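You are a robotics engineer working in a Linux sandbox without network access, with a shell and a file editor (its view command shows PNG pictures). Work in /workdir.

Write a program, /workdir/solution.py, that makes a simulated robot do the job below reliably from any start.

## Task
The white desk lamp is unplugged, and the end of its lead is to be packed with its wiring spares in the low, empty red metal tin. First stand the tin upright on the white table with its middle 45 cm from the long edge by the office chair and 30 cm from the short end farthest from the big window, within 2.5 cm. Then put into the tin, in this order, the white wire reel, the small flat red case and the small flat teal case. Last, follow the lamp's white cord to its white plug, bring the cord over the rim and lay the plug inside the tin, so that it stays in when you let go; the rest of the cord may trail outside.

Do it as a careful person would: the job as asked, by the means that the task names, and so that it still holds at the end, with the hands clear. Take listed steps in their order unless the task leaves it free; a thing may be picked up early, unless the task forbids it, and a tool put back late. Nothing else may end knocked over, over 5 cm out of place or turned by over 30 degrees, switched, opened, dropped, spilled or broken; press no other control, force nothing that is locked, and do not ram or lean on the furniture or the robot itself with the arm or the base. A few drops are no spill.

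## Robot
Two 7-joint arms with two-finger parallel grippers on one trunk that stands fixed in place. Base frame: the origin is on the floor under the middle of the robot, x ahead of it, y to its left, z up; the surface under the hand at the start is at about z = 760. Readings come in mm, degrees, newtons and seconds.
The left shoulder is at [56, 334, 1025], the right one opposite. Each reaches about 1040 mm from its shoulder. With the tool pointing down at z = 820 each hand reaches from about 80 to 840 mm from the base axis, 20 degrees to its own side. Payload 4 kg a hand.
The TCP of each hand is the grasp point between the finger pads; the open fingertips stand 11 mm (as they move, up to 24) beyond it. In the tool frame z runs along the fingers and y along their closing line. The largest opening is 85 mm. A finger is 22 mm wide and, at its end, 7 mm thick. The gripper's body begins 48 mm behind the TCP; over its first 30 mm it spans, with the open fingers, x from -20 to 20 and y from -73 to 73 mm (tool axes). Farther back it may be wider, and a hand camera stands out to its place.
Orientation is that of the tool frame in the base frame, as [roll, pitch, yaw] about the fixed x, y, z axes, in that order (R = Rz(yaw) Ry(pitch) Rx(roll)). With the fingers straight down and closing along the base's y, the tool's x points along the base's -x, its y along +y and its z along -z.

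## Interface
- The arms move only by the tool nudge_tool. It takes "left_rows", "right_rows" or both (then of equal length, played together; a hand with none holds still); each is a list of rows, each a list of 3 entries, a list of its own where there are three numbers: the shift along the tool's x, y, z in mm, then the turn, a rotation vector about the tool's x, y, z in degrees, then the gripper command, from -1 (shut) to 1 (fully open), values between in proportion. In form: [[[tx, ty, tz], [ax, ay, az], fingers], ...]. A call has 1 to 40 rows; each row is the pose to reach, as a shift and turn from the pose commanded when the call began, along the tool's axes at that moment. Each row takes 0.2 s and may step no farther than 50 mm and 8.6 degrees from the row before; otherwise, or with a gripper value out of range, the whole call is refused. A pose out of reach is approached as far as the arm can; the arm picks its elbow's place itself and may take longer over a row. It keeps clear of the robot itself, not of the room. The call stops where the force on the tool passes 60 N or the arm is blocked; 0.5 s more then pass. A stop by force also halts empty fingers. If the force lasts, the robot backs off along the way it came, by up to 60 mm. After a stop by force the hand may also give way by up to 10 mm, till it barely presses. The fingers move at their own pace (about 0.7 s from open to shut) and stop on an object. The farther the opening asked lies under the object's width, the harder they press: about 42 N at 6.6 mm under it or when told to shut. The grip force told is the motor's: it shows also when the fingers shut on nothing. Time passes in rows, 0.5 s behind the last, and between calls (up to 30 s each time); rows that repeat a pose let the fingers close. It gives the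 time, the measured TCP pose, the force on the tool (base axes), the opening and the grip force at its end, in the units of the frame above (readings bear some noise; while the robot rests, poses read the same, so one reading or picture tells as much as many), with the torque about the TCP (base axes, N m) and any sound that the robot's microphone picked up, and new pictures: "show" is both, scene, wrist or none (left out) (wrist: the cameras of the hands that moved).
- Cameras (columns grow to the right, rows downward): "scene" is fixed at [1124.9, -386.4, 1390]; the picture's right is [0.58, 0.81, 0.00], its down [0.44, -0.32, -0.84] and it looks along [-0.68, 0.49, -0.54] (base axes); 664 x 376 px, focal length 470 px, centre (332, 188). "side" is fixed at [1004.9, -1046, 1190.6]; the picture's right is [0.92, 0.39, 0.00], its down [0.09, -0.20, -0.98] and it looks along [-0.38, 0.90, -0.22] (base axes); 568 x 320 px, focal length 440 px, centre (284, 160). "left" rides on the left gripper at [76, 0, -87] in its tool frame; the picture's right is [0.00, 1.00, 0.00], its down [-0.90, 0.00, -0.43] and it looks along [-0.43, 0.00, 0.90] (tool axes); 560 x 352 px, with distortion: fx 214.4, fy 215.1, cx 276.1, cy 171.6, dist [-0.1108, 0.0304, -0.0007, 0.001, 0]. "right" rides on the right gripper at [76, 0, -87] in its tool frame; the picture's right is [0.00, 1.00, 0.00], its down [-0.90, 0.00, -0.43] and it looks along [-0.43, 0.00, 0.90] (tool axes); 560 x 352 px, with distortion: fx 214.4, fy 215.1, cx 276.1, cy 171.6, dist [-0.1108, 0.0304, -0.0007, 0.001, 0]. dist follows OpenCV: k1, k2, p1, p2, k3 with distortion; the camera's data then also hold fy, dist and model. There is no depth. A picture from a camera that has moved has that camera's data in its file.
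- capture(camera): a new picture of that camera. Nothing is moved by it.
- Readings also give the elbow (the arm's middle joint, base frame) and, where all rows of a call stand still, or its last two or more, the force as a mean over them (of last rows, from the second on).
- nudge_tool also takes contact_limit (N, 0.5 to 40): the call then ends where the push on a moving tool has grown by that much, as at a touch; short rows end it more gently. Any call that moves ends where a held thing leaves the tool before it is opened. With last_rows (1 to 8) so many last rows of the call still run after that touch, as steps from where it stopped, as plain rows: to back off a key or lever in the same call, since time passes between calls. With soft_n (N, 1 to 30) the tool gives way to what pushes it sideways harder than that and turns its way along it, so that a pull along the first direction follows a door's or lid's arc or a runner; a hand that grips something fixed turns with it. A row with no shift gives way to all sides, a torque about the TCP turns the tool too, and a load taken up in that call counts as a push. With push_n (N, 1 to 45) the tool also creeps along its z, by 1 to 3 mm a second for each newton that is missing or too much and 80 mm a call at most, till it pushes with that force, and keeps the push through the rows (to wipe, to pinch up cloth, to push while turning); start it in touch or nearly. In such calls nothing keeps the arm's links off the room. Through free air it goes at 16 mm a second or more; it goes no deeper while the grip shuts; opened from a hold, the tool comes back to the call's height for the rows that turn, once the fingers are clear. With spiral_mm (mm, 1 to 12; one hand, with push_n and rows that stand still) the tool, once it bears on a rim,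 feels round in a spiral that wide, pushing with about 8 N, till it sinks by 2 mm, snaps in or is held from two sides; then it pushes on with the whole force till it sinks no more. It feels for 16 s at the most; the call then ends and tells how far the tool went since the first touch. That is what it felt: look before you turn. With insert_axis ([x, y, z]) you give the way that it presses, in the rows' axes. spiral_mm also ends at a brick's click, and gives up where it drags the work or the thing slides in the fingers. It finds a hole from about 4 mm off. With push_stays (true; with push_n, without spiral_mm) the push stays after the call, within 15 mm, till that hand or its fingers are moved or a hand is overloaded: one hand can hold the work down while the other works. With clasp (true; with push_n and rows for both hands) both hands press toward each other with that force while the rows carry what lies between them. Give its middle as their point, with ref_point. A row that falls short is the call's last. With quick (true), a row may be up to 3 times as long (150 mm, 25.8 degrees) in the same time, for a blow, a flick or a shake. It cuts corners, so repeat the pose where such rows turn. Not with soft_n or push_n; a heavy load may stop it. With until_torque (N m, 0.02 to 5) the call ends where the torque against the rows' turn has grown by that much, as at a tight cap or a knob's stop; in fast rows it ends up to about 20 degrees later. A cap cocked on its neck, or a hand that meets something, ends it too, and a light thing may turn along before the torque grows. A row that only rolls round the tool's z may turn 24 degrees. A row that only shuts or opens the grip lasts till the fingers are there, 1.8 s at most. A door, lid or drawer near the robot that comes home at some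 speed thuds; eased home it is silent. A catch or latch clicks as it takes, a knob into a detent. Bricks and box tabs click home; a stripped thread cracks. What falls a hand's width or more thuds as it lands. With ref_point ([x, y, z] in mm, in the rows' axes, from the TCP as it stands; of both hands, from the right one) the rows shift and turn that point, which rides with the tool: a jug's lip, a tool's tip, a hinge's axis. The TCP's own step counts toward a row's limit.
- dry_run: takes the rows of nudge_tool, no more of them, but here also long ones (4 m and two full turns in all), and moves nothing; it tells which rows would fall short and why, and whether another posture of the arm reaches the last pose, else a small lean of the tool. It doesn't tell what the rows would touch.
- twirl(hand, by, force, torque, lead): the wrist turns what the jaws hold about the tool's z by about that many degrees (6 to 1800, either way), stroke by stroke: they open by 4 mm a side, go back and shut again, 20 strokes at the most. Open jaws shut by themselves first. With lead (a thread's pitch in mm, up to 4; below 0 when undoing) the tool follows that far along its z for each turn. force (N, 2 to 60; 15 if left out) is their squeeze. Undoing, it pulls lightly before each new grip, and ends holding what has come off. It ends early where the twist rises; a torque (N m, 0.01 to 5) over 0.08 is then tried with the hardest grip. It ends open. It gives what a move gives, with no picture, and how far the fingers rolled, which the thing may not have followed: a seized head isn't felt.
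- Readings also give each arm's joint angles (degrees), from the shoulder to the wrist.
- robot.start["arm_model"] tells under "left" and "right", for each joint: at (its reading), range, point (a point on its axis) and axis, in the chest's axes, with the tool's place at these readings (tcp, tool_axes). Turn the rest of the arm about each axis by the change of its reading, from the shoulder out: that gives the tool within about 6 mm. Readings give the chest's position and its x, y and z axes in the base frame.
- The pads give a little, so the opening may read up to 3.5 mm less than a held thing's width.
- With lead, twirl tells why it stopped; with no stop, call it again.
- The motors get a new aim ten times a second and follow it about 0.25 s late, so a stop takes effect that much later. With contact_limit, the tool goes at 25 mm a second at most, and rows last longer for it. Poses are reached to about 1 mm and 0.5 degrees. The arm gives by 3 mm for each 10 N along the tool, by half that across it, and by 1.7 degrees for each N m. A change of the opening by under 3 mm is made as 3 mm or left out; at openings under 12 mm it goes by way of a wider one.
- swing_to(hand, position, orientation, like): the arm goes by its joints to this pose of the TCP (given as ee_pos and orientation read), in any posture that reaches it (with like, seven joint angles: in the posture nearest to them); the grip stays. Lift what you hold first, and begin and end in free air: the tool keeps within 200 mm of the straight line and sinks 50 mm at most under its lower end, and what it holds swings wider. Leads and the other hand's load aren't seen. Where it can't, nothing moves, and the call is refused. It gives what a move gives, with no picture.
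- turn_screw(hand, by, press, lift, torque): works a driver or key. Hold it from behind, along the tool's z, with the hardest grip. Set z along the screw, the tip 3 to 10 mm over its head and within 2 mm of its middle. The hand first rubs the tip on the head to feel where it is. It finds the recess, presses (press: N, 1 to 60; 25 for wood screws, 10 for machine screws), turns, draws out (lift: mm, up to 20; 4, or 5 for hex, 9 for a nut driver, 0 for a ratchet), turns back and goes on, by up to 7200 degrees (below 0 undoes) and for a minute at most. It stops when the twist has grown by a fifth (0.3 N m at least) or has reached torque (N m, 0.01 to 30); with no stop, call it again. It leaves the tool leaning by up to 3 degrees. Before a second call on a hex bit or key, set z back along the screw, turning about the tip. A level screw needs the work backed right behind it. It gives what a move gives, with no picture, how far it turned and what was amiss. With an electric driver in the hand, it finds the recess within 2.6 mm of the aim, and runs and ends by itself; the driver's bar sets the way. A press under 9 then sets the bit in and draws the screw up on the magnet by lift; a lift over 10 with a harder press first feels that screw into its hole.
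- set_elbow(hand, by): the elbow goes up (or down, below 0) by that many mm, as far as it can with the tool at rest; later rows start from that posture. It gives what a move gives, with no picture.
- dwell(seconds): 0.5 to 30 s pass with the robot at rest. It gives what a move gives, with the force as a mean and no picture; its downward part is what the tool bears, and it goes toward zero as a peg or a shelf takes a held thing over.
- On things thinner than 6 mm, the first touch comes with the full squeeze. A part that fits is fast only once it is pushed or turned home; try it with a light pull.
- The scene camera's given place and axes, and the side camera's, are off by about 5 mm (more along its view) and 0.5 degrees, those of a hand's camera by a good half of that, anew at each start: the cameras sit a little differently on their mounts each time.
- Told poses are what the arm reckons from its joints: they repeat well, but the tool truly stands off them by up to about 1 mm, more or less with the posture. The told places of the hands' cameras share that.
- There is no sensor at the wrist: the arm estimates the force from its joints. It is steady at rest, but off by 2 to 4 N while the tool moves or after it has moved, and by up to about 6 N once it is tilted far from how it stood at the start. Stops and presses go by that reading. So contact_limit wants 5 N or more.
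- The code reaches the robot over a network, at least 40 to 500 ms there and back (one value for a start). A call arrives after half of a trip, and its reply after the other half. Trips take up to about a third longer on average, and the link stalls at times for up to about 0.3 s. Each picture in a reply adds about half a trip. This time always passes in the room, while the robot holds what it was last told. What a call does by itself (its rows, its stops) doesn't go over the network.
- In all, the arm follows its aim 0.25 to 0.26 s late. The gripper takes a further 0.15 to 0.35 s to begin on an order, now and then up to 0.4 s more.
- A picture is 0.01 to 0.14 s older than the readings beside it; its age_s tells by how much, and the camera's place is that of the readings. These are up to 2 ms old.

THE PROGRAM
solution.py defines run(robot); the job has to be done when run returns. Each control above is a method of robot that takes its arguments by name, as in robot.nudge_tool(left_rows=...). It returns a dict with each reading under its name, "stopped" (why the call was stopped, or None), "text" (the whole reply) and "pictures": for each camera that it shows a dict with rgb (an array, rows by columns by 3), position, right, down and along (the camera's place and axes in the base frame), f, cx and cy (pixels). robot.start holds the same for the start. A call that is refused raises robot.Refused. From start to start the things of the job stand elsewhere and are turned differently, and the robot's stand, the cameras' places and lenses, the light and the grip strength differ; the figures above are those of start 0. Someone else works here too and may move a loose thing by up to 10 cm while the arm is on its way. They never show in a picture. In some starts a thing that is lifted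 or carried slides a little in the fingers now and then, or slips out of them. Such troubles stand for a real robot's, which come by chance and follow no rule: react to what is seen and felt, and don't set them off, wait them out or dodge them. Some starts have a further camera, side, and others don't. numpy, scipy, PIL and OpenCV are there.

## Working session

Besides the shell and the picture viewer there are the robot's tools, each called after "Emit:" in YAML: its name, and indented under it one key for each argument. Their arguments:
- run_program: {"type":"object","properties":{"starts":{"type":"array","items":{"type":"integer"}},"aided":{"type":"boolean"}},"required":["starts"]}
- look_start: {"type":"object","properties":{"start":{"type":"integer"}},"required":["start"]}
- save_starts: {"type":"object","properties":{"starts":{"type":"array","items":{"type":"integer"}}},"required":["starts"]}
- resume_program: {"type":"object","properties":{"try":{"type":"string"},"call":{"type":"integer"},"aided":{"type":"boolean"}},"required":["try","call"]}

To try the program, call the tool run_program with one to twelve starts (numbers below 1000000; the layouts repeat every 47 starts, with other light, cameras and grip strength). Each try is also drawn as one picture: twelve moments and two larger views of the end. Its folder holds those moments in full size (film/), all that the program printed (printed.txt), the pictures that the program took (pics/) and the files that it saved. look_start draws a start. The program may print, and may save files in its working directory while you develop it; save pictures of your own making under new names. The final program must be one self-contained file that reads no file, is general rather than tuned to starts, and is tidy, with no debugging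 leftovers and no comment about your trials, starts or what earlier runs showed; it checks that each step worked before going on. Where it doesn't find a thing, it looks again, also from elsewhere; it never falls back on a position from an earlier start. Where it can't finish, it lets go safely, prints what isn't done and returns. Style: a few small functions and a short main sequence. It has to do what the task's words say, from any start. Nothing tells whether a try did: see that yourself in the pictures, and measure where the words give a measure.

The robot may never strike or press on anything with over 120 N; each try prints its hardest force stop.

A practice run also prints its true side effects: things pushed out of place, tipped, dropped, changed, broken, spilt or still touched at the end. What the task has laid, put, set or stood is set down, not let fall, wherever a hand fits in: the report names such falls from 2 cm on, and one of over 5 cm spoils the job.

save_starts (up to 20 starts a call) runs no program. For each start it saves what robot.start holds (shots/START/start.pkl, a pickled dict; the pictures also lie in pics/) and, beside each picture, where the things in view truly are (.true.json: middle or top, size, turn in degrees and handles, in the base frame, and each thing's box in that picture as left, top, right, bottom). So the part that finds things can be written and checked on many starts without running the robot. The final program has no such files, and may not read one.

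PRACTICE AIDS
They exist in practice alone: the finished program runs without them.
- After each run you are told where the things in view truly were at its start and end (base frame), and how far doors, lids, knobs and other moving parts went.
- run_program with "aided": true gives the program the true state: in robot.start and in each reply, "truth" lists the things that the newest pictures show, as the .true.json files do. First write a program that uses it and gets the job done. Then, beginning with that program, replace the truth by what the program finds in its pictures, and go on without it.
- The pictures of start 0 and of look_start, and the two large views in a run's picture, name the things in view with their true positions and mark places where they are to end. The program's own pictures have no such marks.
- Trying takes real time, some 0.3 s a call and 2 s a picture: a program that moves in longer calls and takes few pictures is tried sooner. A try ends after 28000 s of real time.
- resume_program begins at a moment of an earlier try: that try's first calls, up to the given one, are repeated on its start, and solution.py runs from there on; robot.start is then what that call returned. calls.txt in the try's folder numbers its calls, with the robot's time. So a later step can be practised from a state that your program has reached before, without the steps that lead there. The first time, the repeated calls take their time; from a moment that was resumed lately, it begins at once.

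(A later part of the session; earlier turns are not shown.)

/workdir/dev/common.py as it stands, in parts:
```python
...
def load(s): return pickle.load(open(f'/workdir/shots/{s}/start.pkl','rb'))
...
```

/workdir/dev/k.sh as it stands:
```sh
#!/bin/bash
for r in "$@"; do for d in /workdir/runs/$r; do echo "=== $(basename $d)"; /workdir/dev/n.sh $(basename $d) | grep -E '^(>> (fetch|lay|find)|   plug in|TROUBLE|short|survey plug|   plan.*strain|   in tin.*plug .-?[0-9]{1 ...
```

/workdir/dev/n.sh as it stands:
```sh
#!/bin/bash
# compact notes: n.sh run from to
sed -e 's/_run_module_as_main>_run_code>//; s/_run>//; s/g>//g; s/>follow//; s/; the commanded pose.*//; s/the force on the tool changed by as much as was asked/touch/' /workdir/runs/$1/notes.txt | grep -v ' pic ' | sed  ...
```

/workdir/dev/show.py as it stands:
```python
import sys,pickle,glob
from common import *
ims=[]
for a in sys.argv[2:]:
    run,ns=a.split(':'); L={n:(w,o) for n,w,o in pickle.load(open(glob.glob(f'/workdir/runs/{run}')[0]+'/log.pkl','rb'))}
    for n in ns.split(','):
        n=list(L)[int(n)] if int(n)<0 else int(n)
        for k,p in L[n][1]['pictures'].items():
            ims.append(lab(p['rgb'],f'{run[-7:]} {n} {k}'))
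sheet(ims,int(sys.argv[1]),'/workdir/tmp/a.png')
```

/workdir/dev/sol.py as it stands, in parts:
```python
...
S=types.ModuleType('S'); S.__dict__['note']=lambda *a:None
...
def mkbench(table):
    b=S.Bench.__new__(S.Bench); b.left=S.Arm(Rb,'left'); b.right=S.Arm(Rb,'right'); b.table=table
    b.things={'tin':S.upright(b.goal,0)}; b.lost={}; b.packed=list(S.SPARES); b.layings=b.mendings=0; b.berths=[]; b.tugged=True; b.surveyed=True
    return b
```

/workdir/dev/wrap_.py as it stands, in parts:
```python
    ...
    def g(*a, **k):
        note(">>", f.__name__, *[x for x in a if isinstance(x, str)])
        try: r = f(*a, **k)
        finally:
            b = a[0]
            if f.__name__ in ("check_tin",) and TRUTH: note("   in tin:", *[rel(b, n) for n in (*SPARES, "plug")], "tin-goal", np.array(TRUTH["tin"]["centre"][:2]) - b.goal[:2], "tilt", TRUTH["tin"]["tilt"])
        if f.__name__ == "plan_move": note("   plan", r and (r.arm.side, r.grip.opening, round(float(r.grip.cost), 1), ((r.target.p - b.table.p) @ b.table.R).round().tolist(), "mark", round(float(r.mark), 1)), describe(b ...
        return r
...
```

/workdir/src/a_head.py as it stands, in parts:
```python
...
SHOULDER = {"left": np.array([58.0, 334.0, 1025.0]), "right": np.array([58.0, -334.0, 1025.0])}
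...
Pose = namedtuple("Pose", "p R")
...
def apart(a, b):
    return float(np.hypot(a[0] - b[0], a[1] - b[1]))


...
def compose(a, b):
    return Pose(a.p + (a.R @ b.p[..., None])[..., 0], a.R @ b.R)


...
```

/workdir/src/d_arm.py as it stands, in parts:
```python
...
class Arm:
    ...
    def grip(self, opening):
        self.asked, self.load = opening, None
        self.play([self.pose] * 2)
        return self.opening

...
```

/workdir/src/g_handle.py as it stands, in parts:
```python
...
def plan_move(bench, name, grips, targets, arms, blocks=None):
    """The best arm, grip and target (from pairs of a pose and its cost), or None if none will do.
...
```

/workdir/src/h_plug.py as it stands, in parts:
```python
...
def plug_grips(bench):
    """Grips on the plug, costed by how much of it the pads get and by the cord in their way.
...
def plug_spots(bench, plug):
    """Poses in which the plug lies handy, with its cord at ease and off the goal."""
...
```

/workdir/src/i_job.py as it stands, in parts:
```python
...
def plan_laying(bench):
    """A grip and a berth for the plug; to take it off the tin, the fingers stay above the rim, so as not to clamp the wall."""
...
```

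View /workdir/tmp/a.png

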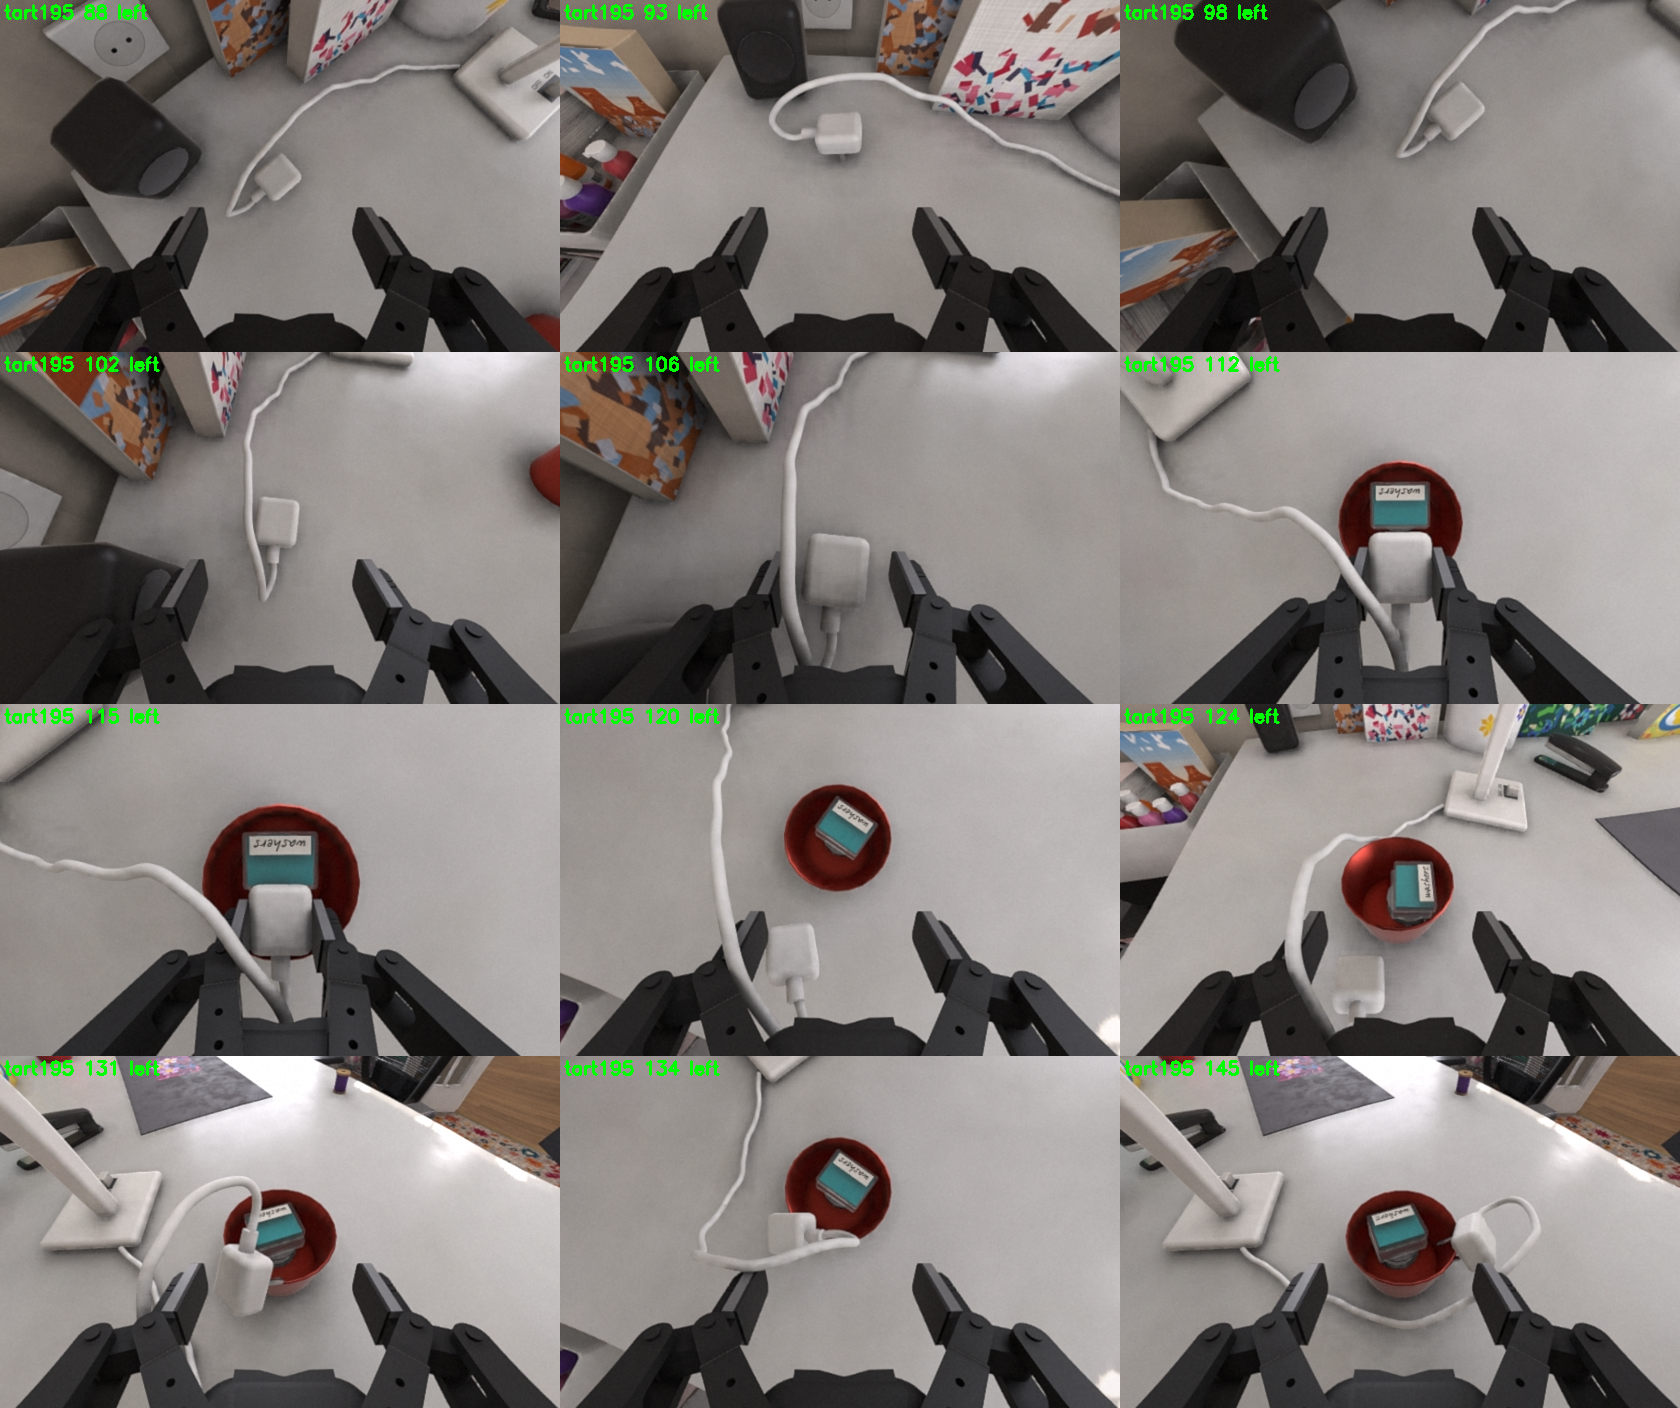

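```bash
cd /workdir; cat src/c_zplug.py; cat dev/t52.py; cat dev/lay.py; cat dev/sol.py
```

```text
# ---------------------------------------------------------------- finding the plug

PLUG_HALF, PLUG_BEVEL = np.array([19.8, 17.7, 12.0]), 5.5
PLUG_BALLS = np.array([(*(corner * (PLUG_HALF - PLUG_BEVEL)), PLUG_BEVEL) for corner in np.array(list(product((-1, 1), repeat=3)))]
                      + [(0, 9.5, -29, 2), (0, -9.5, -29, 2), (30, 0, 2.5, 4), (45, 0, 2.5, 2)])


def cordless(view, place):
    """The brightness map with bright lines as thin as the cord wiped out."""
    size = 2 * int(4 / view.millimetres(place) + 0.5) + 1
    image = cv2.morphologyEx(view.grey, cv2.MORPH_OPEN, cv2.getStructuringElement(cv2.MORPH_ELLIPSE, (size, size)))
    return np.where(view.hidden, np.float32(np.nan), cv2.GaussianBlur(image, (0, 0), 0.6))


def box_outline(C, R, eye):
    """The six straight edges that bound the plug's body as seen from the eye: middles, half lengths, normals, shares."""
    sight, axes, core = unit(C - eye)[:, None], R.transpose(0, 2, 1), PLUG_HALF - PLUG_BEVEL
    normals = unit(np.cross(axes, sight))
    normals = np.concatenate([normals, -normals], 1)
    middles = C[:, None] + (np.sign(np.round(normals @ R, 4)) * core) @ axes + PLUG_BEVEL * normals
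    reach = np.tile(axes * core[:, None], (1, 2, 1))
    lengths = np.linalg.norm(np.cross(reach, sight), axis=-1)
    return middles, reach, normals, lengths / lengths.sum(1, keepdims=True)


def edge_marks(view, image, middles, reach, normals, gap, count, darker):
    """How clearly straight edges show, a brighter inside counting for more than a darker one."""
    def mark(step):
        return np.log1p(np.minimum(np.abs(step), 0.25) / 0.03) * np.where(step.T > 0, 1, darker).T

    centre = view.project(middles)
    along, across = view.project(middles + reach) - centre, view.project(middles + gap * normals) - centre
    pixels = centre[:, :, None] + along[:, :, None] * np.linspace(-0.9, 0.9, count)[:, None]
    steps = np.nan_to_num(sample(image, pixels - across[:, :, None]) - sample(image, pixels + across[:, :, None]))
    return (mark(steps).mean(2) + mark(steps.mean(2))) / 2


def pin_marks(view, C, R, gap):
    """How clearly the two pins show as thin lines, where the plug's body doesn't hide them."""
    points = np.array(list(product([0], (-9.5, 9.5), (-18, -23, -28))))
    eye = ((view.eye - C)[:, None] @ R)
    through = points + eye * (-PLUG_HALF[2] - points[:, 2:]) / np.maximum(eye[..., 2:], 1)
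    shown = np.clip((np.abs(through) - PLUG_HALF)[..., :2].max(-1) / 3, 0, 1)
    middles, across = C[:, None] + points @ R.transpose(0, 2, 1), (3 + gap) * unit(np.cross(R[:, :, 2], C - view.eye))[:, None]
    left, middle, right = (sample(view.maps["grey"], view.project(middles + side * across)) for side in (-1, 0, 1))
    ridge = np.maximum(np.minimum(left, right) - middle, 0.5 * (middle - np.maximum(left, right)))
    return (np.nan_to_num(np.log1p(np.clip(ridge, 0, 0.2) / 0.03) - 0.4) * shown).mean(1)


def sleeve_marks(view, C, R, gap):
    """How clearly the cord's sleeve shows: bright against the table, but also shaded in front of the plug."""
    sight, sleeve = unit(C - view.eye), R[:, :, 0]
    away, normals = (sleeve * sight).sum(1), unit(np.cross(sleeve, sight))[:, None] * [[1], [-1]]
    middles = (C + 28 * sleeve + 2.5 * R[:, :, 2])[:, None] + 4.4 * normals
    darker = np.where(away < -0.7, 0.7, -0.3)
    marks = edge_marks(view, view.maps["grey"], middles, 5 * sleeve[:, None], normals, gap, 3, darker)
    return ((marks.mean(1) + marks.min(1)) / 2 - 0.4) * np.clip(2.2 * (0.75 - away), 0, 1)


def plug_score(views, place):
    """A score for poses of the plug (x towards its cord, pins along -z), by its outline, sleeve and pins."""
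    bodies = [cordless(view, place) for view in views]

    def score(C, R, size):
        total = 0
        for view, body in zip(views, bodies):
            gap = 1.3 * view.millimetres(place) * max(1, size / 1.5)
            middles, reach, normals, shares = box_outline(C, R, view.eye)
            outline = (edge_marks(view, body, middles, reach, normals, gap, 5, 0.5) * shares).sum(1)
            total = total + outline + 0.22 * sleeve_marks(view, C, R, gap) + 0.4 * pin_marks(view, C, R, gap)
        return total / len(views)
    return score


def plug_middle(plugs):
    """The middle of the whole plug, its pins included."""
    return plugs.p - 9.5 * plugs.R[..., 2]


def plug_foot(C, R):
    """The height of the plug's lowest point over the table."""
    return (C[:, 2:] + R[:, 2] @ PLUG_BALLS[:, :3].T - PLUG_BALLS[:, 3]).min(1) - TABLE


def resting(C, R):
    """A bonus for poses in which the plug can lie on the table, most likely on its pins."""
    foot = plug_foot(C, R)
    askew = 0.3 * np.minimum(np.abs(R[:, 2, 1]), 0.25) + 0.12 * (R[:, 2, 2] < -0.2) + np.maximum(-R[:, 2, 0] - 0.55, 0)
    return 0.08 - 0.03 * np.maximum(-foot - 2, 0) - 0.015 * np.maximum(foot - 2, 0) - askew


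def fit_plug(views, place, bonus=resting):
    """The pose of the plug near the place, and how well it suits the pictures."""
    looks, random, on_table = plug_score(views, place), np.random.default_rng(0), bonus is resting

    def score(C, R, size):
        return looks(C, R, size) + bonus(C, R)

    angles = random.uniform(-1, 1, (8000, 3)) * [180, 50, 120]
    angles[:4000 * on_table, 2] = 0
    R = Rotation.from_euler("ZYX", angles, degrees=True).as_matrix()
    C = place + 8 * random.normal(size=(8000, 3))
    C[:, 2] -= on_table * plug_foot(C, R)
    best = np.argsort(-score(C, R, 4.5))[:200]
    C, R, _ = refine(score, C[best], R[best], 4, np.eye(3), np.eye(3), 10, 12)
    C, R = np.repeat(C[:8], 8, 0), (R[:8, None] @ Rotation.create_group("D4").as_matrix()).reshape(-1, 3, 3)
    C, R, scores = refine(score, C, R, 2, np.eye(3), np.eye(3), 12, 24)
    return Pose(C[0], R[0]), scores[0]


def spot_plug(views, places, count):
    """The likeliest plugs round the given places on the table, as (pose, score), the best one first."""
    C = np.repeat(places + 28 * UP, 4, axis=0)
    R = np.tile([turn("z", yaw) for yaw in (0, 22, 45, 67)], (len(places), 1, 1))
    found = []
    for view in views:
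        middles, reach, normals, shares = box_outline(C, R, view.eye)
        marks = edge_marks(view, cordless(view, places.mean(0)), middles, reach, normals, 5.0, 3, 0.25)
        scores = (np.sqrt(marks) * shares).sum(1)
        for _ in range(count):
            place = C[scores.argmax()]
            scores = np.where(np.linalg.norm(C - place, axis=1) < 35, -1, scores)
            showing = [other for other in views if np.isfinite(sample(other.maps["grey"], other.project(place)))]
            if showing and all(apart(place, pose.p) > 20 for pose, _ in found):
                found.append(fit_plug(showing, place))
    return sorted(found, key=lambda plug: -plug[1])


def whitened(view, tin):
    """The view with its brightness in shares of the table's round the tin, so that only white things show edges."""
    level = np.nanmedian(sample(view.maps["grey"], view.project(tin.p + circle(75, 0, 40)[:, :3])))
    view = copy(view)
    view.grey = np.float32(0.3 * np.clip(np.exp(view.grey - level), 0.2, 1.3))
    view.maps = {"grey": view.grey}
    view.hide(view.hidden)
    return view


def fit_plug_at_tin(views, tin):
    """The pose of the plug in or on the tin, or None; its whole body has to be white, as a case's label is too."""
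    def bonus(C, R):
        points = C[:, None] + inside @ R.transpose(0, 2, 1)
        white = [np.clip(np.nan_to_num(sample(view.grey, view.project(points)) - 0.15) / 0.06, 0, 1) for view in views]
        return np.mean(white, axis=(0, 2)) - 1 + 0.1 * R[:, 2, 2]

    views, inside = [whitened(view, tin) for view in views], np.array(list(product((-13, 0, 13), (-11, 0, 11), (-5, 7))))
    fits = [fit_plug(views, tin.p + tin.R @ place, bonus) for place in [(-22, 0, 52), (-10, 0, 70), (20, 0, 70)]]
    pose, score = max(fits, key=lambda found: found[1])
    note("   plug in tin", (pose.p - 9.5 * pose.R[:, 2] - tin.p) @ tin.R, "body", (pose.p - tin.p) @ tin.R, "cord", pose.R[:, 0] @ tin.R, "top", pose.R[:, 2] @ tin.R, score * 100)
    return pose if score > 1.1 else None


def plug_distance(plug, points):
    """Signed distance of points from the plug's body."""
    q = np.abs((points - plug.p) @ plug.R) - PLUG_HALF + PLUG_BEVEL
    return np.linalg.norm(np.maximum(q, 0), axis=-1) - PLUG_BEVEL


def cord_marks(view, points, along):
    """By how much a line that runs this way through the points is brighter than both its sides."""
    def brightness(aside):
        return np.mean([sample(view.maps["grey"], view.project(points + aside + on * along)) for on in (-3, 0, 3)], 0)

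    across = unit(np.cross(along, points - view.eye))
    left, right = (np.fmin(brightness(3.2 * side * across), brightness(4.6 * side * across)) for side in (-1, 1))
    return brightness(0) - np.maximum(left, right)


def cord_points(views, plug):
    """Points round the plug, 3 mm apart, that look like its cord in all the views."""
    points = np.random.default_rng(0).uniform([-85, -85, TABLE - plug.p[2]], [85, 85, 100], (250000, 3)) + plug.p
    points = points[plug_distance(plug, points) > 5]
    for view in views:
        pixels, white = view.project(points), sample(view.grey, view.project(plug.p))
        ridges = sample(cv2.dilate(view.grey - cordless(view, plug.p), None), pixels)
        points = points[(ridges > 0.02) & (sample(view.grey, pixels) > white - 0.45)]
    ways = unit(np.array(list(product((-1.0, 0.0, 1.0), repeat=3))[:13]))
    marks = np.nan_to_num([np.min([cord_marks(view, points, way) for view in views], 0) for way in ways])
    return 3 * np.unique(np.round(points[marks.max(0) > 0.03] / 3), axis=0)
from sol import *
import pickle,numpy as np,sys
from multiprocessing import Pool
F=pickle.load(open('fits2.pkl','rb'))
def one(f):
    run,n,table,pose,cord=f
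    b=mkbench(S.Pose(*table)); pose=S.Pose(*pose); b.things['plug']=pose; b.cord=cord
    p=S.plan_laying(b); s=f"{run[-11:]} {n} "; far=S.apart(pose.p,S.SHOULDER['left'])
    if p is None or (p.mark<-32 and far>850):
        grips=list(S.plug_grips(b)); g2=[g._replace(hold=g.entry) for g in grips]
        q=S.plan_move(b,'plug',g2,S.plug_spots(b,pose),[b.left])
        if q is None: return s+'NONE'
        g=grips[[id(x) for x in g2].index(id(q.grip))]
        return s+f"FETCH {q.mark:.0f} c{g.cost:.0f} "+S.describe(b,q._replace(grip=g))
    return s+f"lay {p.mark:.0f} c{p.grip.cost:.0f} "+S.describe(b,p)
with Pool(4) as P: out=P.map(one,F)
open(sys.argv[1],'w').write('\n'.join(out)+'\n')
import sys,glob,re
for pat in sys.argv[1:]:
  for d in sorted(glob.glob('/workdir/runs/'+pat)):
    plan=short=None; pl=''
    for l in open(d+'/notes.txt'):
        if l.startswith('   plug [') : pl=re.sub(r'.*boot','boot',l.split('score')[0]).strip(); pl=' '.join(str(round(float(x))) if re.match(r'-?[\d.]+$',x) else '' for x in pl.split()[:6]).split()
        if 'BERTH' in l: plan=l
        m=re.match(r'short ([\d.]+) predicted ([\d.]+)',l)
        if m: short=m.groups()
        if l.startswith('   plug in tin') and short:
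            m=re.search(r"'mark', (-?[\d.]+)\) (\w+).*BERTH yaw (\S+) dip (\S+) roll (\S+) tilt (\S+).*strain (\d+)",plan)
            v=[float(x) for x in re.findall(r'-?\d+\.\d*',l)]
            import numpy as np
            print(d[-11:].replace('_start',' '),str(pl).replace("'",""),m.group(2)[:4],'berth',*m.groups()[2:5],'str',m.group(7),'| pred %.0f stop %.0f'%(float(short[1]),max(float(short[1])-4,48)+float(short[0])),'| mid %.0f,%.0f,%.0f'%tuple(v[:3]),'yaw %.0f dip %.0f up %.1f'%(np.degrees(np.arctan2(v[7],v[6])),np.degrees(np.arcsin(np.clip(v[8],-1,1))),v[11]), 'sc',round(v[12]))
            short=None; pl=''
import types,glob
S=types.ModuleType('S'); S.__dict__['note']=lambda *a:None
exec(''.join(open(f).read() for f in sorted(glob.glob('/workdir/src/[a-z]_*.py'))),S.__dict__)
w=open('/workdir/dev/wrap_.py').read(); exec(w[w.index('def describe'):],S.__dict__)
import sys; sys.modules['S']=S
for c in ('Pose','Grip','Plan','Block'): getattr(S,c).__module__='S'
class Rb: start={}
def mkbench(table):
    b=S.Bench.__new__(S.Bench); b.left=S.Arm(Rb,'left'); b.right=S.Arm(Rb,'right'); b.table=table
    b.things={'tin':S.upright(b.goal,0)}; b.lost={}; b.packed=list(S.SPARES); b.layings=b.mendings=0; b.berths=[]; b.tugged=True; b.surveyed=True
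    return b
```

```bash
cd /workdir; cat src/b_view.py src/c_things.py; cat dev/mkfits.py dev/res_lib.py dev/res6.py dev/final.sh dev/build.sh
```

```text
# ---------------------------------------------------------------- pictures

class View:
    """A hand camera's picture, as maps of brightness, red and teal in which the hand itself is blanked."""

    def __init__(self, picture, tool, opening, offset=np.zeros(3)):
        self.picture, self.tool = picture, tool
        self.eye = np.array(picture["position"]) + tool.R @ offset
        self.axes = np.array([picture["right"], picture["down"], picture["along"]])
        self.focal = np.array([picture["f"], picture.get("fy", picture["f"])])
        self.centre = np.array([picture["cx"], picture["cy"]])
        rgb = cv2.GaussianBlur(picture["rgb"].astype(np.float32), (0, 0), 0.7) + 8
        pale = rgb[(rgb.min(2) > 0.72 * rgb.max(2)) & (rgb.min(2) > 90) & (rgb.max(2) < 250)]
        tint = np.median(pale / pale.mean(1, keepdims=True), axis=0) if len(pale) else np.float32([1, 1, 1])
        red, green, blue = np.log(rgb / tint).transpose(2, 0, 1)
        self.hidden = self.hand_pixels(opening)
        self.grey = np.minimum(np.minimum(red, green), blue)
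        self.maps = {"grey": self.grey, "red": np.clip(red - np.maximum(green, blue) - np.abs(green - blue) / 2, 0, 0.7),
                     "teal": np.clip(np.minimum(green, blue) - red, 0, 0.5)}
        self.maps["pale"] = np.where(self.maps["red"] + self.maps["teal"] < 0.25, self.grey, np.float32(np.nan))
        self.hide(self.hidden)

    def hide(self, pixels):
        self.hidden = self.hidden | pixels
        self.maps = {name: np.where(self.hidden, np.float32(np.nan), image) for name, image in self.maps.items()}

    def without(self, tone, points):
        """A map in which the body spanned by the points is blanked."""
        image = self.maps[tone].copy()
        cv2.fillConvexPoly(image, self.hull(points), np.nan)
        return image

    def hull(self, points):
        return cv2.convexHull(np.clip(self.project(points), -3000, 3000).astype(np.int32))

    def bend(self, x, y):
        k1, k2, p1, p2, k3 = self.picture["dist"]
        r = x * x + y * y
        gain = 1 + r * (k1 + r * (k2 + r * k3))
        return x * gain + 2 * p1 * x * y + p2 * (r + 2 * x * x), y * gain + 2 * p2 * x * y + p1 * (r + 2 * y * y)

    def project(self, points):
        local = (points - self.eye) @ self.axes.T
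        depth = np.maximum(local[..., 2], 1.0)
        return np.stack(self.bend(local[..., 0] / depth, local[..., 1] / depth), -1) * self.focal + self.centre

    def on_plane(self, pixels, height):
        """Where the pixels' rays meet a level plane (behind the camera for rays that rise)."""
        seen = (pixels - self.centre) / self.focal
        true = seen
        for _ in range(20):
            true = true + seen - np.stack(self.bend(true[..., 0], true[..., 1]), -1)
        rays = true @ self.axes[:2] + self.axes[2]
        return self.eye + rays * (height - self.eye[2]) / rays[..., 2:]

    def hand_pixels(self, opening):
        tip, half = fingertip(opening), opening / 2
        pad = [(x, half + y, tip + z) for x in (-12.5, 12.5) for y, z in [(-1.5, 1.5), (9, 1.5), (12, -18), (12, -40), (-1.5, -40)]]
        link = [(x, y, z) for x in (-16, 18) for y, z in [(half - 5, tip - 43), (half + 26, tip - 46), (62, -76), (8, -76)]]
        palm = [(x, y, z) for x in (-30, 28) for y in (-30, 30) for z in (-58, -76)]
        mask = np.zeros(self.picture["rgb"].shape[:2], np.uint8)
        for part, jaw in product((pad, link, palm), (-1, 1)):
            cv2.fillConvexPoly(mask, self.hull(self.tool.p + np.array(part) * [1, jaw, 1] @ self.tool.R.T), 1)
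        return mask > 0

    def millimetres(self, point):
        """The size of a pixel at a point."""
        return np.linalg.norm(point - self.eye) / self.focal[0]


def sample(image, pixels):
    """The image's values at the pixels; NaN outside it."""
    flat = np.clip(pixels.reshape(-1, 2), -9, 9999).astype(np.float32)
    grid = np.pad(flat, [(0, -len(flat) % 1024), (0, 0)]).reshape(-1, 1024, 2)
    values = cv2.remap(image, grid, None, cv2.INTER_LINEAR, borderValue=np.nan)
    return values.ravel()[:len(flat)].reshape(pixels.shape[:-1])


def contrast(view, image, points, normals, gap):
    """By how much the image is higher just inside the edge points than just outside."""
    return sample(image, view.project(points - gap * normals)) - sample(image, view.project(points + gap * normals))


def refine(score, C, R, spread, shifts, spins, rounds=9, keep=1):
    """Improve a batch of poses by random steps that shrink; gives the best ones first."""
    random = np.random.default_rng(0)
    for size in np.geomspace(spread, 0.5, rounds):
        steps = size * random.random((len(C), 24, 1)) * (np.arange(24) > 0)[:, None]
        moves = steps * random.normal(size=(len(C), 24, len(shifts))) @ shifts
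        twists = 0.05 * steps * random.normal(size=(len(C), 24, len(spins))) @ spins
        C = (C[:, None] + moves).reshape(-1, 3)
        R = Rotation.from_rotvec(twists.reshape(-1, 3)).as_matrix() @ np.repeat(R, 24, axis=0)
        scores = score(C, R, size).reshape(-1, 24)
        order = np.argsort(-scores.max(1))[:max(keep, int(0.7 * len(scores)))]
        best = order * 24 + scores.argmax(1)[order]
        C, R, scores = C[best], R[best], scores.ravel()[best]
    return C, R, scores


# ---------------------------------------------------------------- finding the tin, the reel and the cases

def circle(radius, height, count, sense=1.0):
    """Edge points and their outward normals, as rows of six."""
    angles = np.linspace(0, 2 * np.pi, count, endpoint=False)
    out = np.c_[np.cos(angles), np.sin(angles), 0 * angles]
    return np.c_[radius * out + height * UP, sense * out]


def line(start, end, normal, count):
    return np.c_[np.linspace(start, end, count), np.tile(normal, (count, 1))]


CASE_EDGES = np.concatenate(
    [line((17.5, -21, 7), (17.5, 21, 7), (1, 0, 0), 10), line((-3.2, -18, 14), (-3.2, 18, 14), (-1, 0, 0), 8)]
    + [line((-1, 23.4 * side, 7), (15, 23.4 * side, 7), (0, side, 0), 5) for side in (-1, 1)]
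    + [line((-14, 20 * side, 14), (-6, 20 * side, 14), (0, -side, 0), 3) for side in (-1, 1)]
    + [line((-14, 23.6 * side, 7), (-6, 23.6 * side, 7), (0, side, 0), 3) for side in (-1, 1)])

Kind = namedtuple("Kind", "tone spot edges half rounding width sure")
KINDS = {
    "tin": Kind("red", (42, 64, 80, 1), circle(49.5, 60, 48), (50, 50, 30), 50, 6, 0.6),
    "reel": Kind("pale", (6, 11, 21, -1), np.r_[circle(7.3, 20, 20, -1), circle(23.8, 20, 24)], (24, 24, 10), 24, 48, 0.8),
    "red case": Kind("red", (12, 34, 42, 1), CASE_EDGES, (19, 25, 7), 2, 50, 0.63),
    "teal case": Kind("teal", (12, 34, 42, 1), CASE_EDGES, (19, 25, 7), 2, 50, 0.56),
    "plug": Kind("grey", None, None, (22, 22, 22), 10, 36, 1.35),
}
SPARES = ("reel", "red case", "teal case")


def spots(view, image, spot, height, table, area, count):
    """The places on the table where a disc stands out most from the ring round it."""
    u, v = np.meshgrid(np.arange(-40, area[0] + 40, 2.0), np.arange(-40, area[1] + 40, 2.0))
    points = table.p + np.stack([u, v, 0 * u + height], -1) @ table.R.T
    plan = sample(image, view.project(points))
    behind = (view.eye + (points - view.eye) * (view.eye[2] - TABLE) / (view.eye[2] - TABLE - height) - table.p) @ table.R
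    known = np.isfinite(plan) & (behind[..., :2].min(-1) > 4)
    disc, inner, outer, sense = spot
    radius = 2 * np.hypot(*np.mgrid[-(outer // 2):outer // 2 + 1, -(outer // 2):outer // 2 + 1])
    means = []
    for part in (radius <= disc, (radius >= inner) & (radius <= outer)):
        kernel = np.float32(part / part.sum())
        share = cv2.filter2D(np.float32(known), -1, kernel, borderType=cv2.BORDER_CONSTANT)
        total = cv2.filter2D(np.where(known, plan, np.float32(0)), -1, kernel, borderType=cv2.BORDER_CONSTANT)
        means.append(np.where(share > 0.4, total / np.maximum(share, 0.4), np.nan))
    response = np.nan_to_num(sense * (means[0] - means[1])) * (u > 0) * (v > 0) * (u < area[0]) * (v < area[1])
    peaks = (response == ndimage.maximum_filter(response, 15)) & (response > 0.03)
    return points[peaks][np.argsort(-response[peaks])[:count]] - height * UP


def edge_score(view, image, edges):
    def score(C, R, size):
        points = C[:, None] + edges[:, :3] @ R.transpose(0, 2, 1)
        normals = edges[:, 3:] @ R.transpose(0, 2, 1)
        steps = contrast(view, image, points, normals, max(size, 1.3 * view.millimetres(C[0])))
        marks = np.sign(steps) * np.log1p(np.abs(steps) / 0.06) / 2
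        return np.nansum(marks, 1) / np.maximum(np.isfinite(marks).sum(1), 0.6 * len(edges))
    return score


def fit(view, image, name, places, spread=6.0):
    """The pose near one of the places in which the thing's edges suit the picture best, and how well."""
    yaws = range(0, 360, 30) if "case" in name else [0]
    C = np.repeat(places, len(yaws), axis=0)
    R = np.array([turn("z", yaw) for yaw in yaws] * len(places))
    if "case" in name:
        C = C - 6 * R[:, :, 0]
    C, R, scores = refine(edge_score(view, image, KINDS[name].edges), C, R, spread, np.eye(3)[:2], UP[None], keep=3)
    return Pose(C[0], R[0] if "case" in name else np.eye(3)), scores[0]


def camera_offset(view, opening):
    """How far the hand's camera truly sits from its told place (tool axes), judged by the outline of the fingertips."""
    tip, half = fingertip(opening) - 1, opening / 2 + 0.7
    edges = np.concatenate([line((11, half + 1, tip), (11, half + 6, tip), (0, 0, 1), 4),
                            line((8, half, tip), (-6, half, tip), (0, -1, 0), 4),
                            line((-11, half, tip - 3), (-11, half, tip - 30), (-1, 0, 0), 4),
                            line((11, half + 7, tip - 2), (11, half + 7, tip - 12), (0, 1, 0), 4)])
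    edges = np.r_[edges, edges * [1, -1, 1, 1, -1, 1]]

    def score(C, R, size):
        points = C[:, None] + edges[:, :3] @ view.tool.R.T
        steps = contrast(view, -view.grey, points, edges[:, 3:] @ view.tool.R.T, max(size, 0.8))
        return np.sqrt(np.clip(np.nan_to_num(steps), 0, 0.8)).mean(1)

    C = view.tool.p + np.array(list(product(np.arange(-8, 8.1, 1.6), repeat=3)))
    C = C[np.argsort(-score(C, None, 1.2))[:12]]
    C, _, scores = refine(score, C, np.tile(np.eye(3), (12, 1, 1)), 1.2, np.eye(3), np.zeros((1, 3)))
    return (view.tool.p - C[0]) @ view.tool.R, scores[0]
import os; os.environ['OMP_NUM_THREADS']=os.environ['OPENBLAS_NUM_THREADS']='1'
from sol import *
from common import *
import re
from multiprocessing import Pool
def one(d):
    L=pickle.load(open(d+'/log.pkl','rb')); arm=S.Arm(Rb,'left'); views={}; first=[]
    rd={}; cur=None
    for l in open(d+'/notes.txt'):
        m=re.match(r'\d+ \S* l t \S+ (\[.*?\]) (\[.*?\]) F .*? w (\S+)',l)
        if m: cur={'left_ee_pos':eval(m[1]),'left_orientation':eval(m[2]),'left_grip_width':float(m[3])}
        if re.match(r'\d+ pic',l): rd[int(l.split()[0])]=cur
    for n,w,o in L:
        if 'left' in o['pictures'] and (n==0 or 'survey' in w or 'inspect_plug' in w or 'cord_views' in w):
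            arm.reading=o if n==0 else rd[n]; views[n]=arm.view(o['pictures']['left'])
            if 'inspect_plug' not in w and n<40: first.append(views[n])
    table=S.find_table(first); out=[]; pics=[]
    for l in open(d+'/notes.txt'):
        if ' pic ' in l and 'inspect_plug' in l: pics.append(int(l.split()[0]))
        if l.startswith('   plug ['):
            p=np.array(re.findall(r'-?[\d.]+',l)[:3],float); vs=[views[n] for n in pics[-3:]]
            pose,s=S.fit_plug(vs,table.p+table.R@p)
            if s>1.35: out.append((d.split('/')[-1],pics[-1],table,pose,S.cord_points(vs,pose)))
    return out
if __name__=='__main__':
    old=pickle.load(open('fits2.pkl','rb')) if os.path.exists('fits2.pkl') else []
    ds=[d for p in sys.argv[1:] for d in sorted(glob.glob('/workdir/runs/'+p))]
    with Pool(4) as P: old+=sum(P.map(one,ds),[])
    pickle.dump(old,open('fits2.pkl','wb')); print(len(old))
TOPS = [(1082, -474), (1153, -403), (1117, -438), (1117, -367), (1082, -403), (1153, -474)]
def make_bench(robot):
    bench = Bench.__new__(Bench)
    bench.left, bench.right = Arm(robot, "left"), Arm(robot, "right")
    bench.things, bench.lost, bench.packed, bench.cord, bench.layings, bench.mendings, bench.surveyed = {}, {}, list(SPARES), np.zeros((0, 3)), 0, 0, True
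    bench.berths = []; bench.tugged = True
    bench.left.look(); robot.capture(camera="scene")
    R = turn("z", -45); tin = np.r_[TRUTH["tin"]["centre"][:2], TABLE]
    bench.table = Pose(tin - R @ GOAL, R); bench.things["tin"] = upright(tin, 0)
    bench.things["plug"] = upright(TRUTH["plug"]["centre"], 0)
    return bench
def tell(robot, bench, tag):
    print(tag, rel(bench, "plug"), "tin", np.round(np.array(TRUTH["tin"]["centre"][:2]) - bench.goal[:2]), "lamp", TRUTH.get("desk lamp", {}).get("yaw"))
def experiment(robot, berths):
    global plug_berths
    bench, every = make_bench(robot), plug_berths
    for yaw, dip, roll in berths:
        def narrow(bench, plug):
            R = turn("ZYX", *np.array(list(product((yaw,), (-dip,), (roll - 10, roll, roll + 10)))).T)
            h = np.maximum(berth_heights(R), [[56], [64]]).ravel(); R = np.tile(R, (2, 1, 1))
            b = compose(tin_frame(bench), Pose((h[:, None] + 3) * UP + [GAP, 0, 0], R))
            return [(Pose(b.p[i], b.R[i]), h[i] - 50 + 5 * (i % 3 != 1)) for i in range(6)]
        try:
            recover(bench)
            plug = fresh_plug(bench)
            plug_berths = narrow
            plan = None if at_tin(bench, plug) else plan_laying(bench)
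            if at_tin(bench, plug):
                fetch_plug(bench); fresh_plug(bench); plan = plan_laying(bench)
            if plan is None: print(yaw, dip, roll, "no plan"); continue
            take(bench, "plug", plan); lower_plug(bench, plan); inspect_tin(bench); robot.capture(camera="scene")
            tell(robot, bench, f"{yaw} {dip} {roll} mark {plan.mark:.0f}")
        except Trouble as t: print(yaw, dip, roll, t)
def tuck_plug(bench, limit):
    arm, plug = bench.left, bench.things["plug"]
    R = next(R for R in attitude(arm.bearing(plug.p), np.arange(10, 40)) if arm.reaches(fingers_at(plug.p + 60 * UP, R, 0)))
    bench.travel(arm, fingers_at(plug.p + 60 * UP, R, 0))
    arm.grip(0)
    arm.move(fingers_at(plug.p + 28 * UP, R, 0))
    low = np.r_[plug.p[:2], TABLE + 66]
    short = arm.feel(fingers_at(low, R, 0), limit=limit)
    arm.look(); print("   pressed: tip at", round(66 + short), rel(bench, "plug"), arm.reading["left_ft_force"])
    arm.move(fingers_at(plug.p + 20 * UP, R, 0), step=3)
    arm.move(fingers_at(plug.p + 70 * UP, R, 0), step=15)
def RESUME(robot):
    bench = make_bench(robot); tell(robot, bench, "before")
    for limit in (7, 12):
        inspect_tin(bench); tuck_plug(bench, limit); check_tin(bench); tell(robot, bench, f"after {limit}")
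#!/bin/bash
cd /workdir
cat src/[a-z]_*.py | grep -vE '^\s*note\(|# DEV$' > solution.py && python -c "import ast;ast.parse(open('solution.py').read())" && wc -l solution.py
#!/bin/bash
cd /workdir
cat src/[a-z]_*.py dev/rec.py dev/wrap_.py "$@" > solution.py && python -c "import ast;ast.parse(open('solution.py').read())" && wc -l solution.py
```

```bash
cd /workdir/dev; cp fits2.pkl fits2_old.pkl; time python mkfits.py '035*' '036*' 2>&1 | tail -3
cat > t54.py <<'E'
from sol import *
import pickle,numpy as np,sys
from multiprocessing import Pool
F=pickle.load(open('fits2.pkl','rb'))
def one(f):
    run,n,table,pose,cord=f
    b=mkbench(S.Pose(*table)); pose=S.Pose(*pose); b.things['plug']=pose; b.cord=cord
    p=S.plan_laying(b); s=f"{run[-11:]} {n} L{int(run.split('start')[1])%47} "; far=S.apart(pose.p,S.SHOULDER['left'])
    if p is None or (p.mark<-32 and far>850):
        grips=list(S.plug_grips(b)); g2=[g._replace(hold=g.entry) for g in grips]
        p=S.plan_move(b,'plug',g2,S.plug_spots(b,pose),[b.left]); s+='FETCH '
        if p is None: return s+'NONE'
    e=S.compose(pose,p.grip.entry); c=(cord-e.p)@e.R
    throat=(np.abs(c[:,0])<22)&(np.abs(c[:,1])<p.grip.opening/2+12)&(c[:,2]<-12)
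    return s+f"mark {p.mark:.0f} cordtop {cord[:,2].max()-760 if len(cord) else 0:.0f} n {len(cord)} throat {throat.sum()} zmin {c[throat,2].min() if throat.any() else 0:.0f}"
with Pool(4) as P: out=P.map(one,F)
open(sys.argv[1],'w').write('\n'.join(out)+'\n')
E
time python t54.py ../tmp/o.txt; grep -v 'throat 0 ' ../tmp/o.txt; wc -l ../tmp/o.txt
```

```text
118
013_start50 101 L3 FETCH mark -98 cordtop 113 n 454 throat 9 zmin -20
013_start50 134 L3 mark -24 cordtop 77 n 245 throat 32 zmin -26
013_start56 135 L9 FETCH mark -57 cordtop 131 n 467 throat 4 zmin -18
013_start56 163 L9 mark -16 cordtop 77 n 248 throat 3 zmin -19
013_start57 113 L10 FETCH mark -54 cordtop 128 n 281 throat 27 zmin -48
013_start61 141 L14 FETCH mark -60 cordtop 122 n 394 throat 24 zmin -20
013_start62 33 L15 mark -12 cordtop 89 n 111 throat 7 zmin -50
014_start47 142 L0 FETCH NONE
014_start47 149 L0 FETCH NONE
014_start47 169 L0 FETCH NONE
014_start47 212 L0 mark -43 cordtop 125 n 272 throat 3 zmin -84
014_start48 131 L1 mark -45 cordtop 71 n 192 throat 13 zmin -28
014_start48 156 L1 mark -44 cordtop 62 n 190 throat 4 zmin -29
014_start48 253 L1 mark -45 cordtop 65 n 221 throat 2 zmin -21
014_start49 198 L2 mark -2 cordtop 77 n 108 throat 2 zmin -20
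014_start51 148 L4 mark -2 cordtop 80 n 188 throat 2 zmin -22
015_start22 29 L22 mark -21 cordtop 122 n 157 throat 13 zmin -66
015_start22 141 L22 mark -20 cordtop 101 n 266 throat 12 zmin -40
015_start23 139 L23 mark -24 cordtop 83 n 358 throat 13 zmin -43
015_start24 118 L24 FETCH mark -112 cordtop 53 n 426 throat 51 zmin -46
015_start24 150 L24 mark -21 cordtop 74 n 295 throat 14 zmin -50
015_start25 174 L25 mark -21 cordtop 101 n 271 throat 6 zmin -54
015_start26 27 L26 mark -23 cordtop 101 n 136 throat 4 zmin -42
015_start27 29 L27 mark -16 cordtop 89 n 267 throat 4 zmin -91
015_start27 155 L27 mark -23 cordtop 101 n 188 throat 8 zmin -56
016_start28 136 L28 mark 2 cordtop 74 n 115 throat 1 zmin -25
016_start29 118 L29 FETCH mark -105 cordtop 131 n 563 throat 9 zmin -22
016_start29 151 L29 mark -32 cordtop 125 n 253 throat 84 zmin -40
016_start30 119 L30 FETCH mark -91 cordtop 116 n 523 throat 9 zmin -19
016_start30 145 L30 mark -21 cordtop 80 n 223 throat 40 zmin -31
016_start31 140 L31 FETCH mark -82 cordtop 128 n 226 throat 1 zmin -13
016_start31 169 L31 mark -30 cordtop 80 n 215 throat 1 zmin -23
016_start31 283 L31 mark -8 cordtop 80 n 206 throat 2 zmin -42
016_start32 37 L32 mark -30 cordtop 86 n 211 throat 3 zmin -36
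016_start32 162 L32 mark -9 cordtop 65 n 147 throat 1 zmin -20
016_start34 189 L34 mark -23 cordtop 74 n 220 throat 25 zmin -27
016_start35 192 L35 mark -20 cordtop 71 n 368 throat 3 zmin -20
35_start141 27 L0 mark -42 cordtop 116 n 265 throat 3 zmin -73
35_start143 126 L2 mark -1 cordtop 77 n 232 throat 4 zmin -15
35_start145 139 L4 mark -3 cordtop 77 n 161 throat 3 zmin -18
35_start148 98 L7 mark -30 cordtop 131 n 341 throat 67 zmin -39
35_start159 140 L18 mark -6 cordtop 77 n 280 throat 3 zmin -14
36_start161 140 L20 mark -45 cordtop 119 n 229 throat 4 zmin -19
36_start162 175 L21 mark -15 cordtop 101 n 273 throat 6 zmin -46
36_start163 28 L22 mark -20 cordtop 92 n 200 throat 1 zmin -72
36_start163 127 L22 mark -32 cordtop 98 n 226 throat 5 zmin -38
36_start164 125 L23 mark -22 cordtop 77 n 338 throat 20 zmin -41
36_start165 108 L24 FETCH mark -115 cordtop 53 n 266 throat 2 zmin -13
36_start165 135 L24 mark -19 cordtop 83 n 280 throat 9 zmin -57
36_start166 166 L25 mark -23 cordtop 92 n 305 throat 11 zmin -45
36_start167 110 L26 mark -24 cordtop 95 n 186 throat 2 zmin -15
36_start167 144 L26 mark -21 cordtop 110 n 197 throat 7 zmin -23
36_start168 30 L27 mark -15 cordtop 74 n 302 throat 2 zmin -14
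36_start168 180 L27 mark -20 cordtop 101 n 199 throat 16 zmin -36
36_start169 153 L28 mark 2 cordtop 71 n 102 throat 1 zmin -24
36_start170 178 L29 FETCH mark -140 cordtop 128 n 544 throat 61 zmin -33
36_start170 212 L29 mark -30 cordtop 125 n 196 throat 33 zmin -67
36_start195 98 L7 mark -31 cordtop 134 n 324 throat 71 zmin -48
36_start195 312 L7 FETCH mark -54 cordtop 83 n 210 throat 1 zmin -13
118 ../tmp/o.txt
real	0m35.331s
user	1m1.504s
sys	0m1.537s

real	4m11.217s
user	8m2.166s
sys	0m6.288s
```

```bash
cd /workdir/dev; ./k.sh '036*162' | sed -n '/lay_plug/,$p' | cut -c1-230; ./k.sh '036*167' | sed -n '/lay_plug/,$p' | cut -c1-230; for r in 162 167; do grep -B8 -m1 "TROUBLE the tin isn" ../runs/036_start$r/notes.txt | cut -c1-170; done
```

```text
>> lay_plug
   plan ('left', 54, 20.5, [280.0, 451.0, 64.0], 'mark', -89.3) side askew 18 tip 10,-0 tilt 58 lean 2 twist 26 gap -2 BERTH yaw 105 dip 0 roll 0 tilt 84 lean 0 twist 71 strain 83
>> fetch_plug
   plan ('left', 54, 13.3, [167.0, 640.0, 30.0], 'mark', -80.4) face askew 0 tip 15,-0 tilt 55 lean -55 twist 83 gap 26 strain 3
   plan ('left', 66, 11.3, [280.0, 451.0, 66.0], 'mark', -29.7) side askew 18 tip 10,4 tilt 19 lean 3 twist 67 gap 30 BERTH yaw 105 dip 15 roll 0 tilt 51 lean 0 twist 70 strain 72
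TROUBLE the tin isn't as it was last seen
>> lay_plug
   plan ('left', 60, 6.2, [280.0, 451.0, 62.0], 'mark', -21.0) side askew 11 tip 10,9 tilt 9 lean 7 twist 63 gap 30 BERTH yaw 0 dip 15 roll 0 tilt 27 lean 0 twist 36 strain 148
short 8.0 predicted 58.8
   in tin: reel [13, 4, 14] t0 red case [14, 5, 31] t0 teal case [15, 6, 45] t0 plug [-21, -3, 55] t21 tin-goal [7.8 3.2] tilt 0
   plug in tin [-22.1  -4.   55.7] body [-24.7  -4.3  64.9] cord [-0.1  1.   0. ] top [-0.3 -0.   1. ] 198.6
>> lay_plug
   plan ('left', 30, 15.0, [277.0, 456.0, 59.0], 'mark', -23.8) sleeve askew 0 tip 35,9 tilt 21 lean 19 twist 84 gap 30 BERTH yaw 90 dip 30 roll 15 tilt 42 lean 4 twist 54 strain 77
TROUBLE the tin isn't as it was last seen
>> lay_plug
   plan ('left', 66, 12.7, [277.0, 456.0, 60.0], 'mark', -20.2) side askew 25 tip 10,9 tilt 22 lean -22 twist 84 gap 30 BERTH yaw 180 dip 15 roll -0 tilt 33 lean 0 twist 36 strain 35
short 23.9 predicted 56.9
   in tin: reel [11, 2, 14] t0 red case [13, -1, 31] t0 teal case [15, -1, 45] t0 plug [-18, 3, 54] t3 tin-goal [-3.3  4.3] tilt 0
   plug in tin [-18.7   1.6  56.6] body [-18.4   2.5  66.1] cord [-0.8  0.6 -0. ] top [0.  0.1 1. ] 197.9
142 g>lay_plug>lower_plug>travel>move>follow l t 269.1 [829.7, 341.2, 899.2] [176.4, -19.0, 66.9] F [1.6, -0.9, -2.9] w 36.4 41.7 [7, 76, 41, 2, -24, 93, -69] 1125  
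143 attempt>g>lay_plug>lower_plug>travel>raise_elbow l t 270.2 [829.9, 341.3, 898.8] [176.4, -19.0, 66.9] F [1.4, -0.8, -2.6] w 36.4 42.0 [7, 76, 41, 2, -24, 93, -69] 112
144 g>lay_plug>lower_plug>travel>move>follow l t 277.7 [768.2, 116.6, 900.1] [179.9, -50.8, 53.2] F [0.9, 0.1, -0.6] w 36.4 42.3 [50, 74, 57, 38, -4, 72, -83] 1135  
145 attempt>g>lay_plug>lower_plug>travel>raise_elbow l t 280.6 [768.2, 116.9, 901.6] [-179.8, -50.6, 52.8] F [0.7, -0.4, -0.9] w 36.4 42.0 [37, 68, 6, 37, 47, 78, -100] 1
146 g>lay_plug>lower_plug>travel>move>follow l t 281.9 [766.6, 116.6, 887.3] [180.0, -51.2, 53.0] F [0.8, 0.2, 0.3] w 36.4 42.2 [38, 69, 6, 39, 47, 76, -102] 1176  
147 pic ['left'] RESUME>attempt>g>lay_plug>lower_plug>look
   fit tin 1 41 [783.5 108.4] err [0.5 2.4] -0.0
   fit tin 3 39 [783.  106.7] err [0.  0.7] -0.0
TROUBLE the tin isn't as it was last seen
117 attempt>g>lay_plug>take>grip l t 199.3 [840.5, 255.8, 799.3] [160.8, 9.0, 78.5] F [-0.1, 0.4, 0.6] w 10.4 39.8 [8, 69, 26, 40, -42, 60, -65] 1175  
118 attempt>g>lay_plug>take>move>follow l t 201.3 [841.0, 256.3, 845.2] [160.8, 8.9, 78.5] F [-1.3, 0.6, -1.5] w 10.4 40.4 [8, 66, 26, 37, -40, 65, -67] 1192  
119 g>lay_plug>lower_plug>travel>move>follow l t 203.8 [841.7, 256.7, 900.1] [160.7, 8.9, 78.5] F [-0.3, -1.6, -2.0] w 10.4 39.5 [7, 64, 27, 31, -39, 72, -71] 1205  
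120 g>lay_plug>lower_plug>travel>move>follow l t 209.2 [814.9, 99.7, 902.6] [174.2, -41.8, 37.0] F [-0.9, 1.0, -2.2] w 10.4 40.2 [46, 65, 48, 51, -10, 48, -61] 1199  
121 attempt>g>lay_plug>lower_plug>travel>raise_elbow l t 211.5 [815.4, 100.6, 901.8] [174.3, -41.7, 37.1] F [-0.7, 1.2, -2.4] w 9.9 39.7 [35, 60, 16, 50, 28, 51, -79] 123
122 pic ['left'] RESUME>attempt>g>lay_plug>lower_plug>look
   fit tin 1 44 [814.8  72.1] err [ 0.8 -0.9] -0.0
   fit tin 1 8 [830.   88.5] err [16.  15.5] -0.0
TROUBLE the tin isn't as it was last seen
```

```bash
cd /workdir/dev; python show.py 2 '036_start162:147' '036_start167:122'; grep -h -A1 "lower_plug>look" ../runs/03[56]*/notes.txt | grep "fit tin" | awk '{print $4}' | sort -n | tr '\n' ' '
```

```text
41 44 79 85 87 90 90 91 91 91 92 93 96 97 99 99 99 99 100 102 102 103 104 104 110 
```

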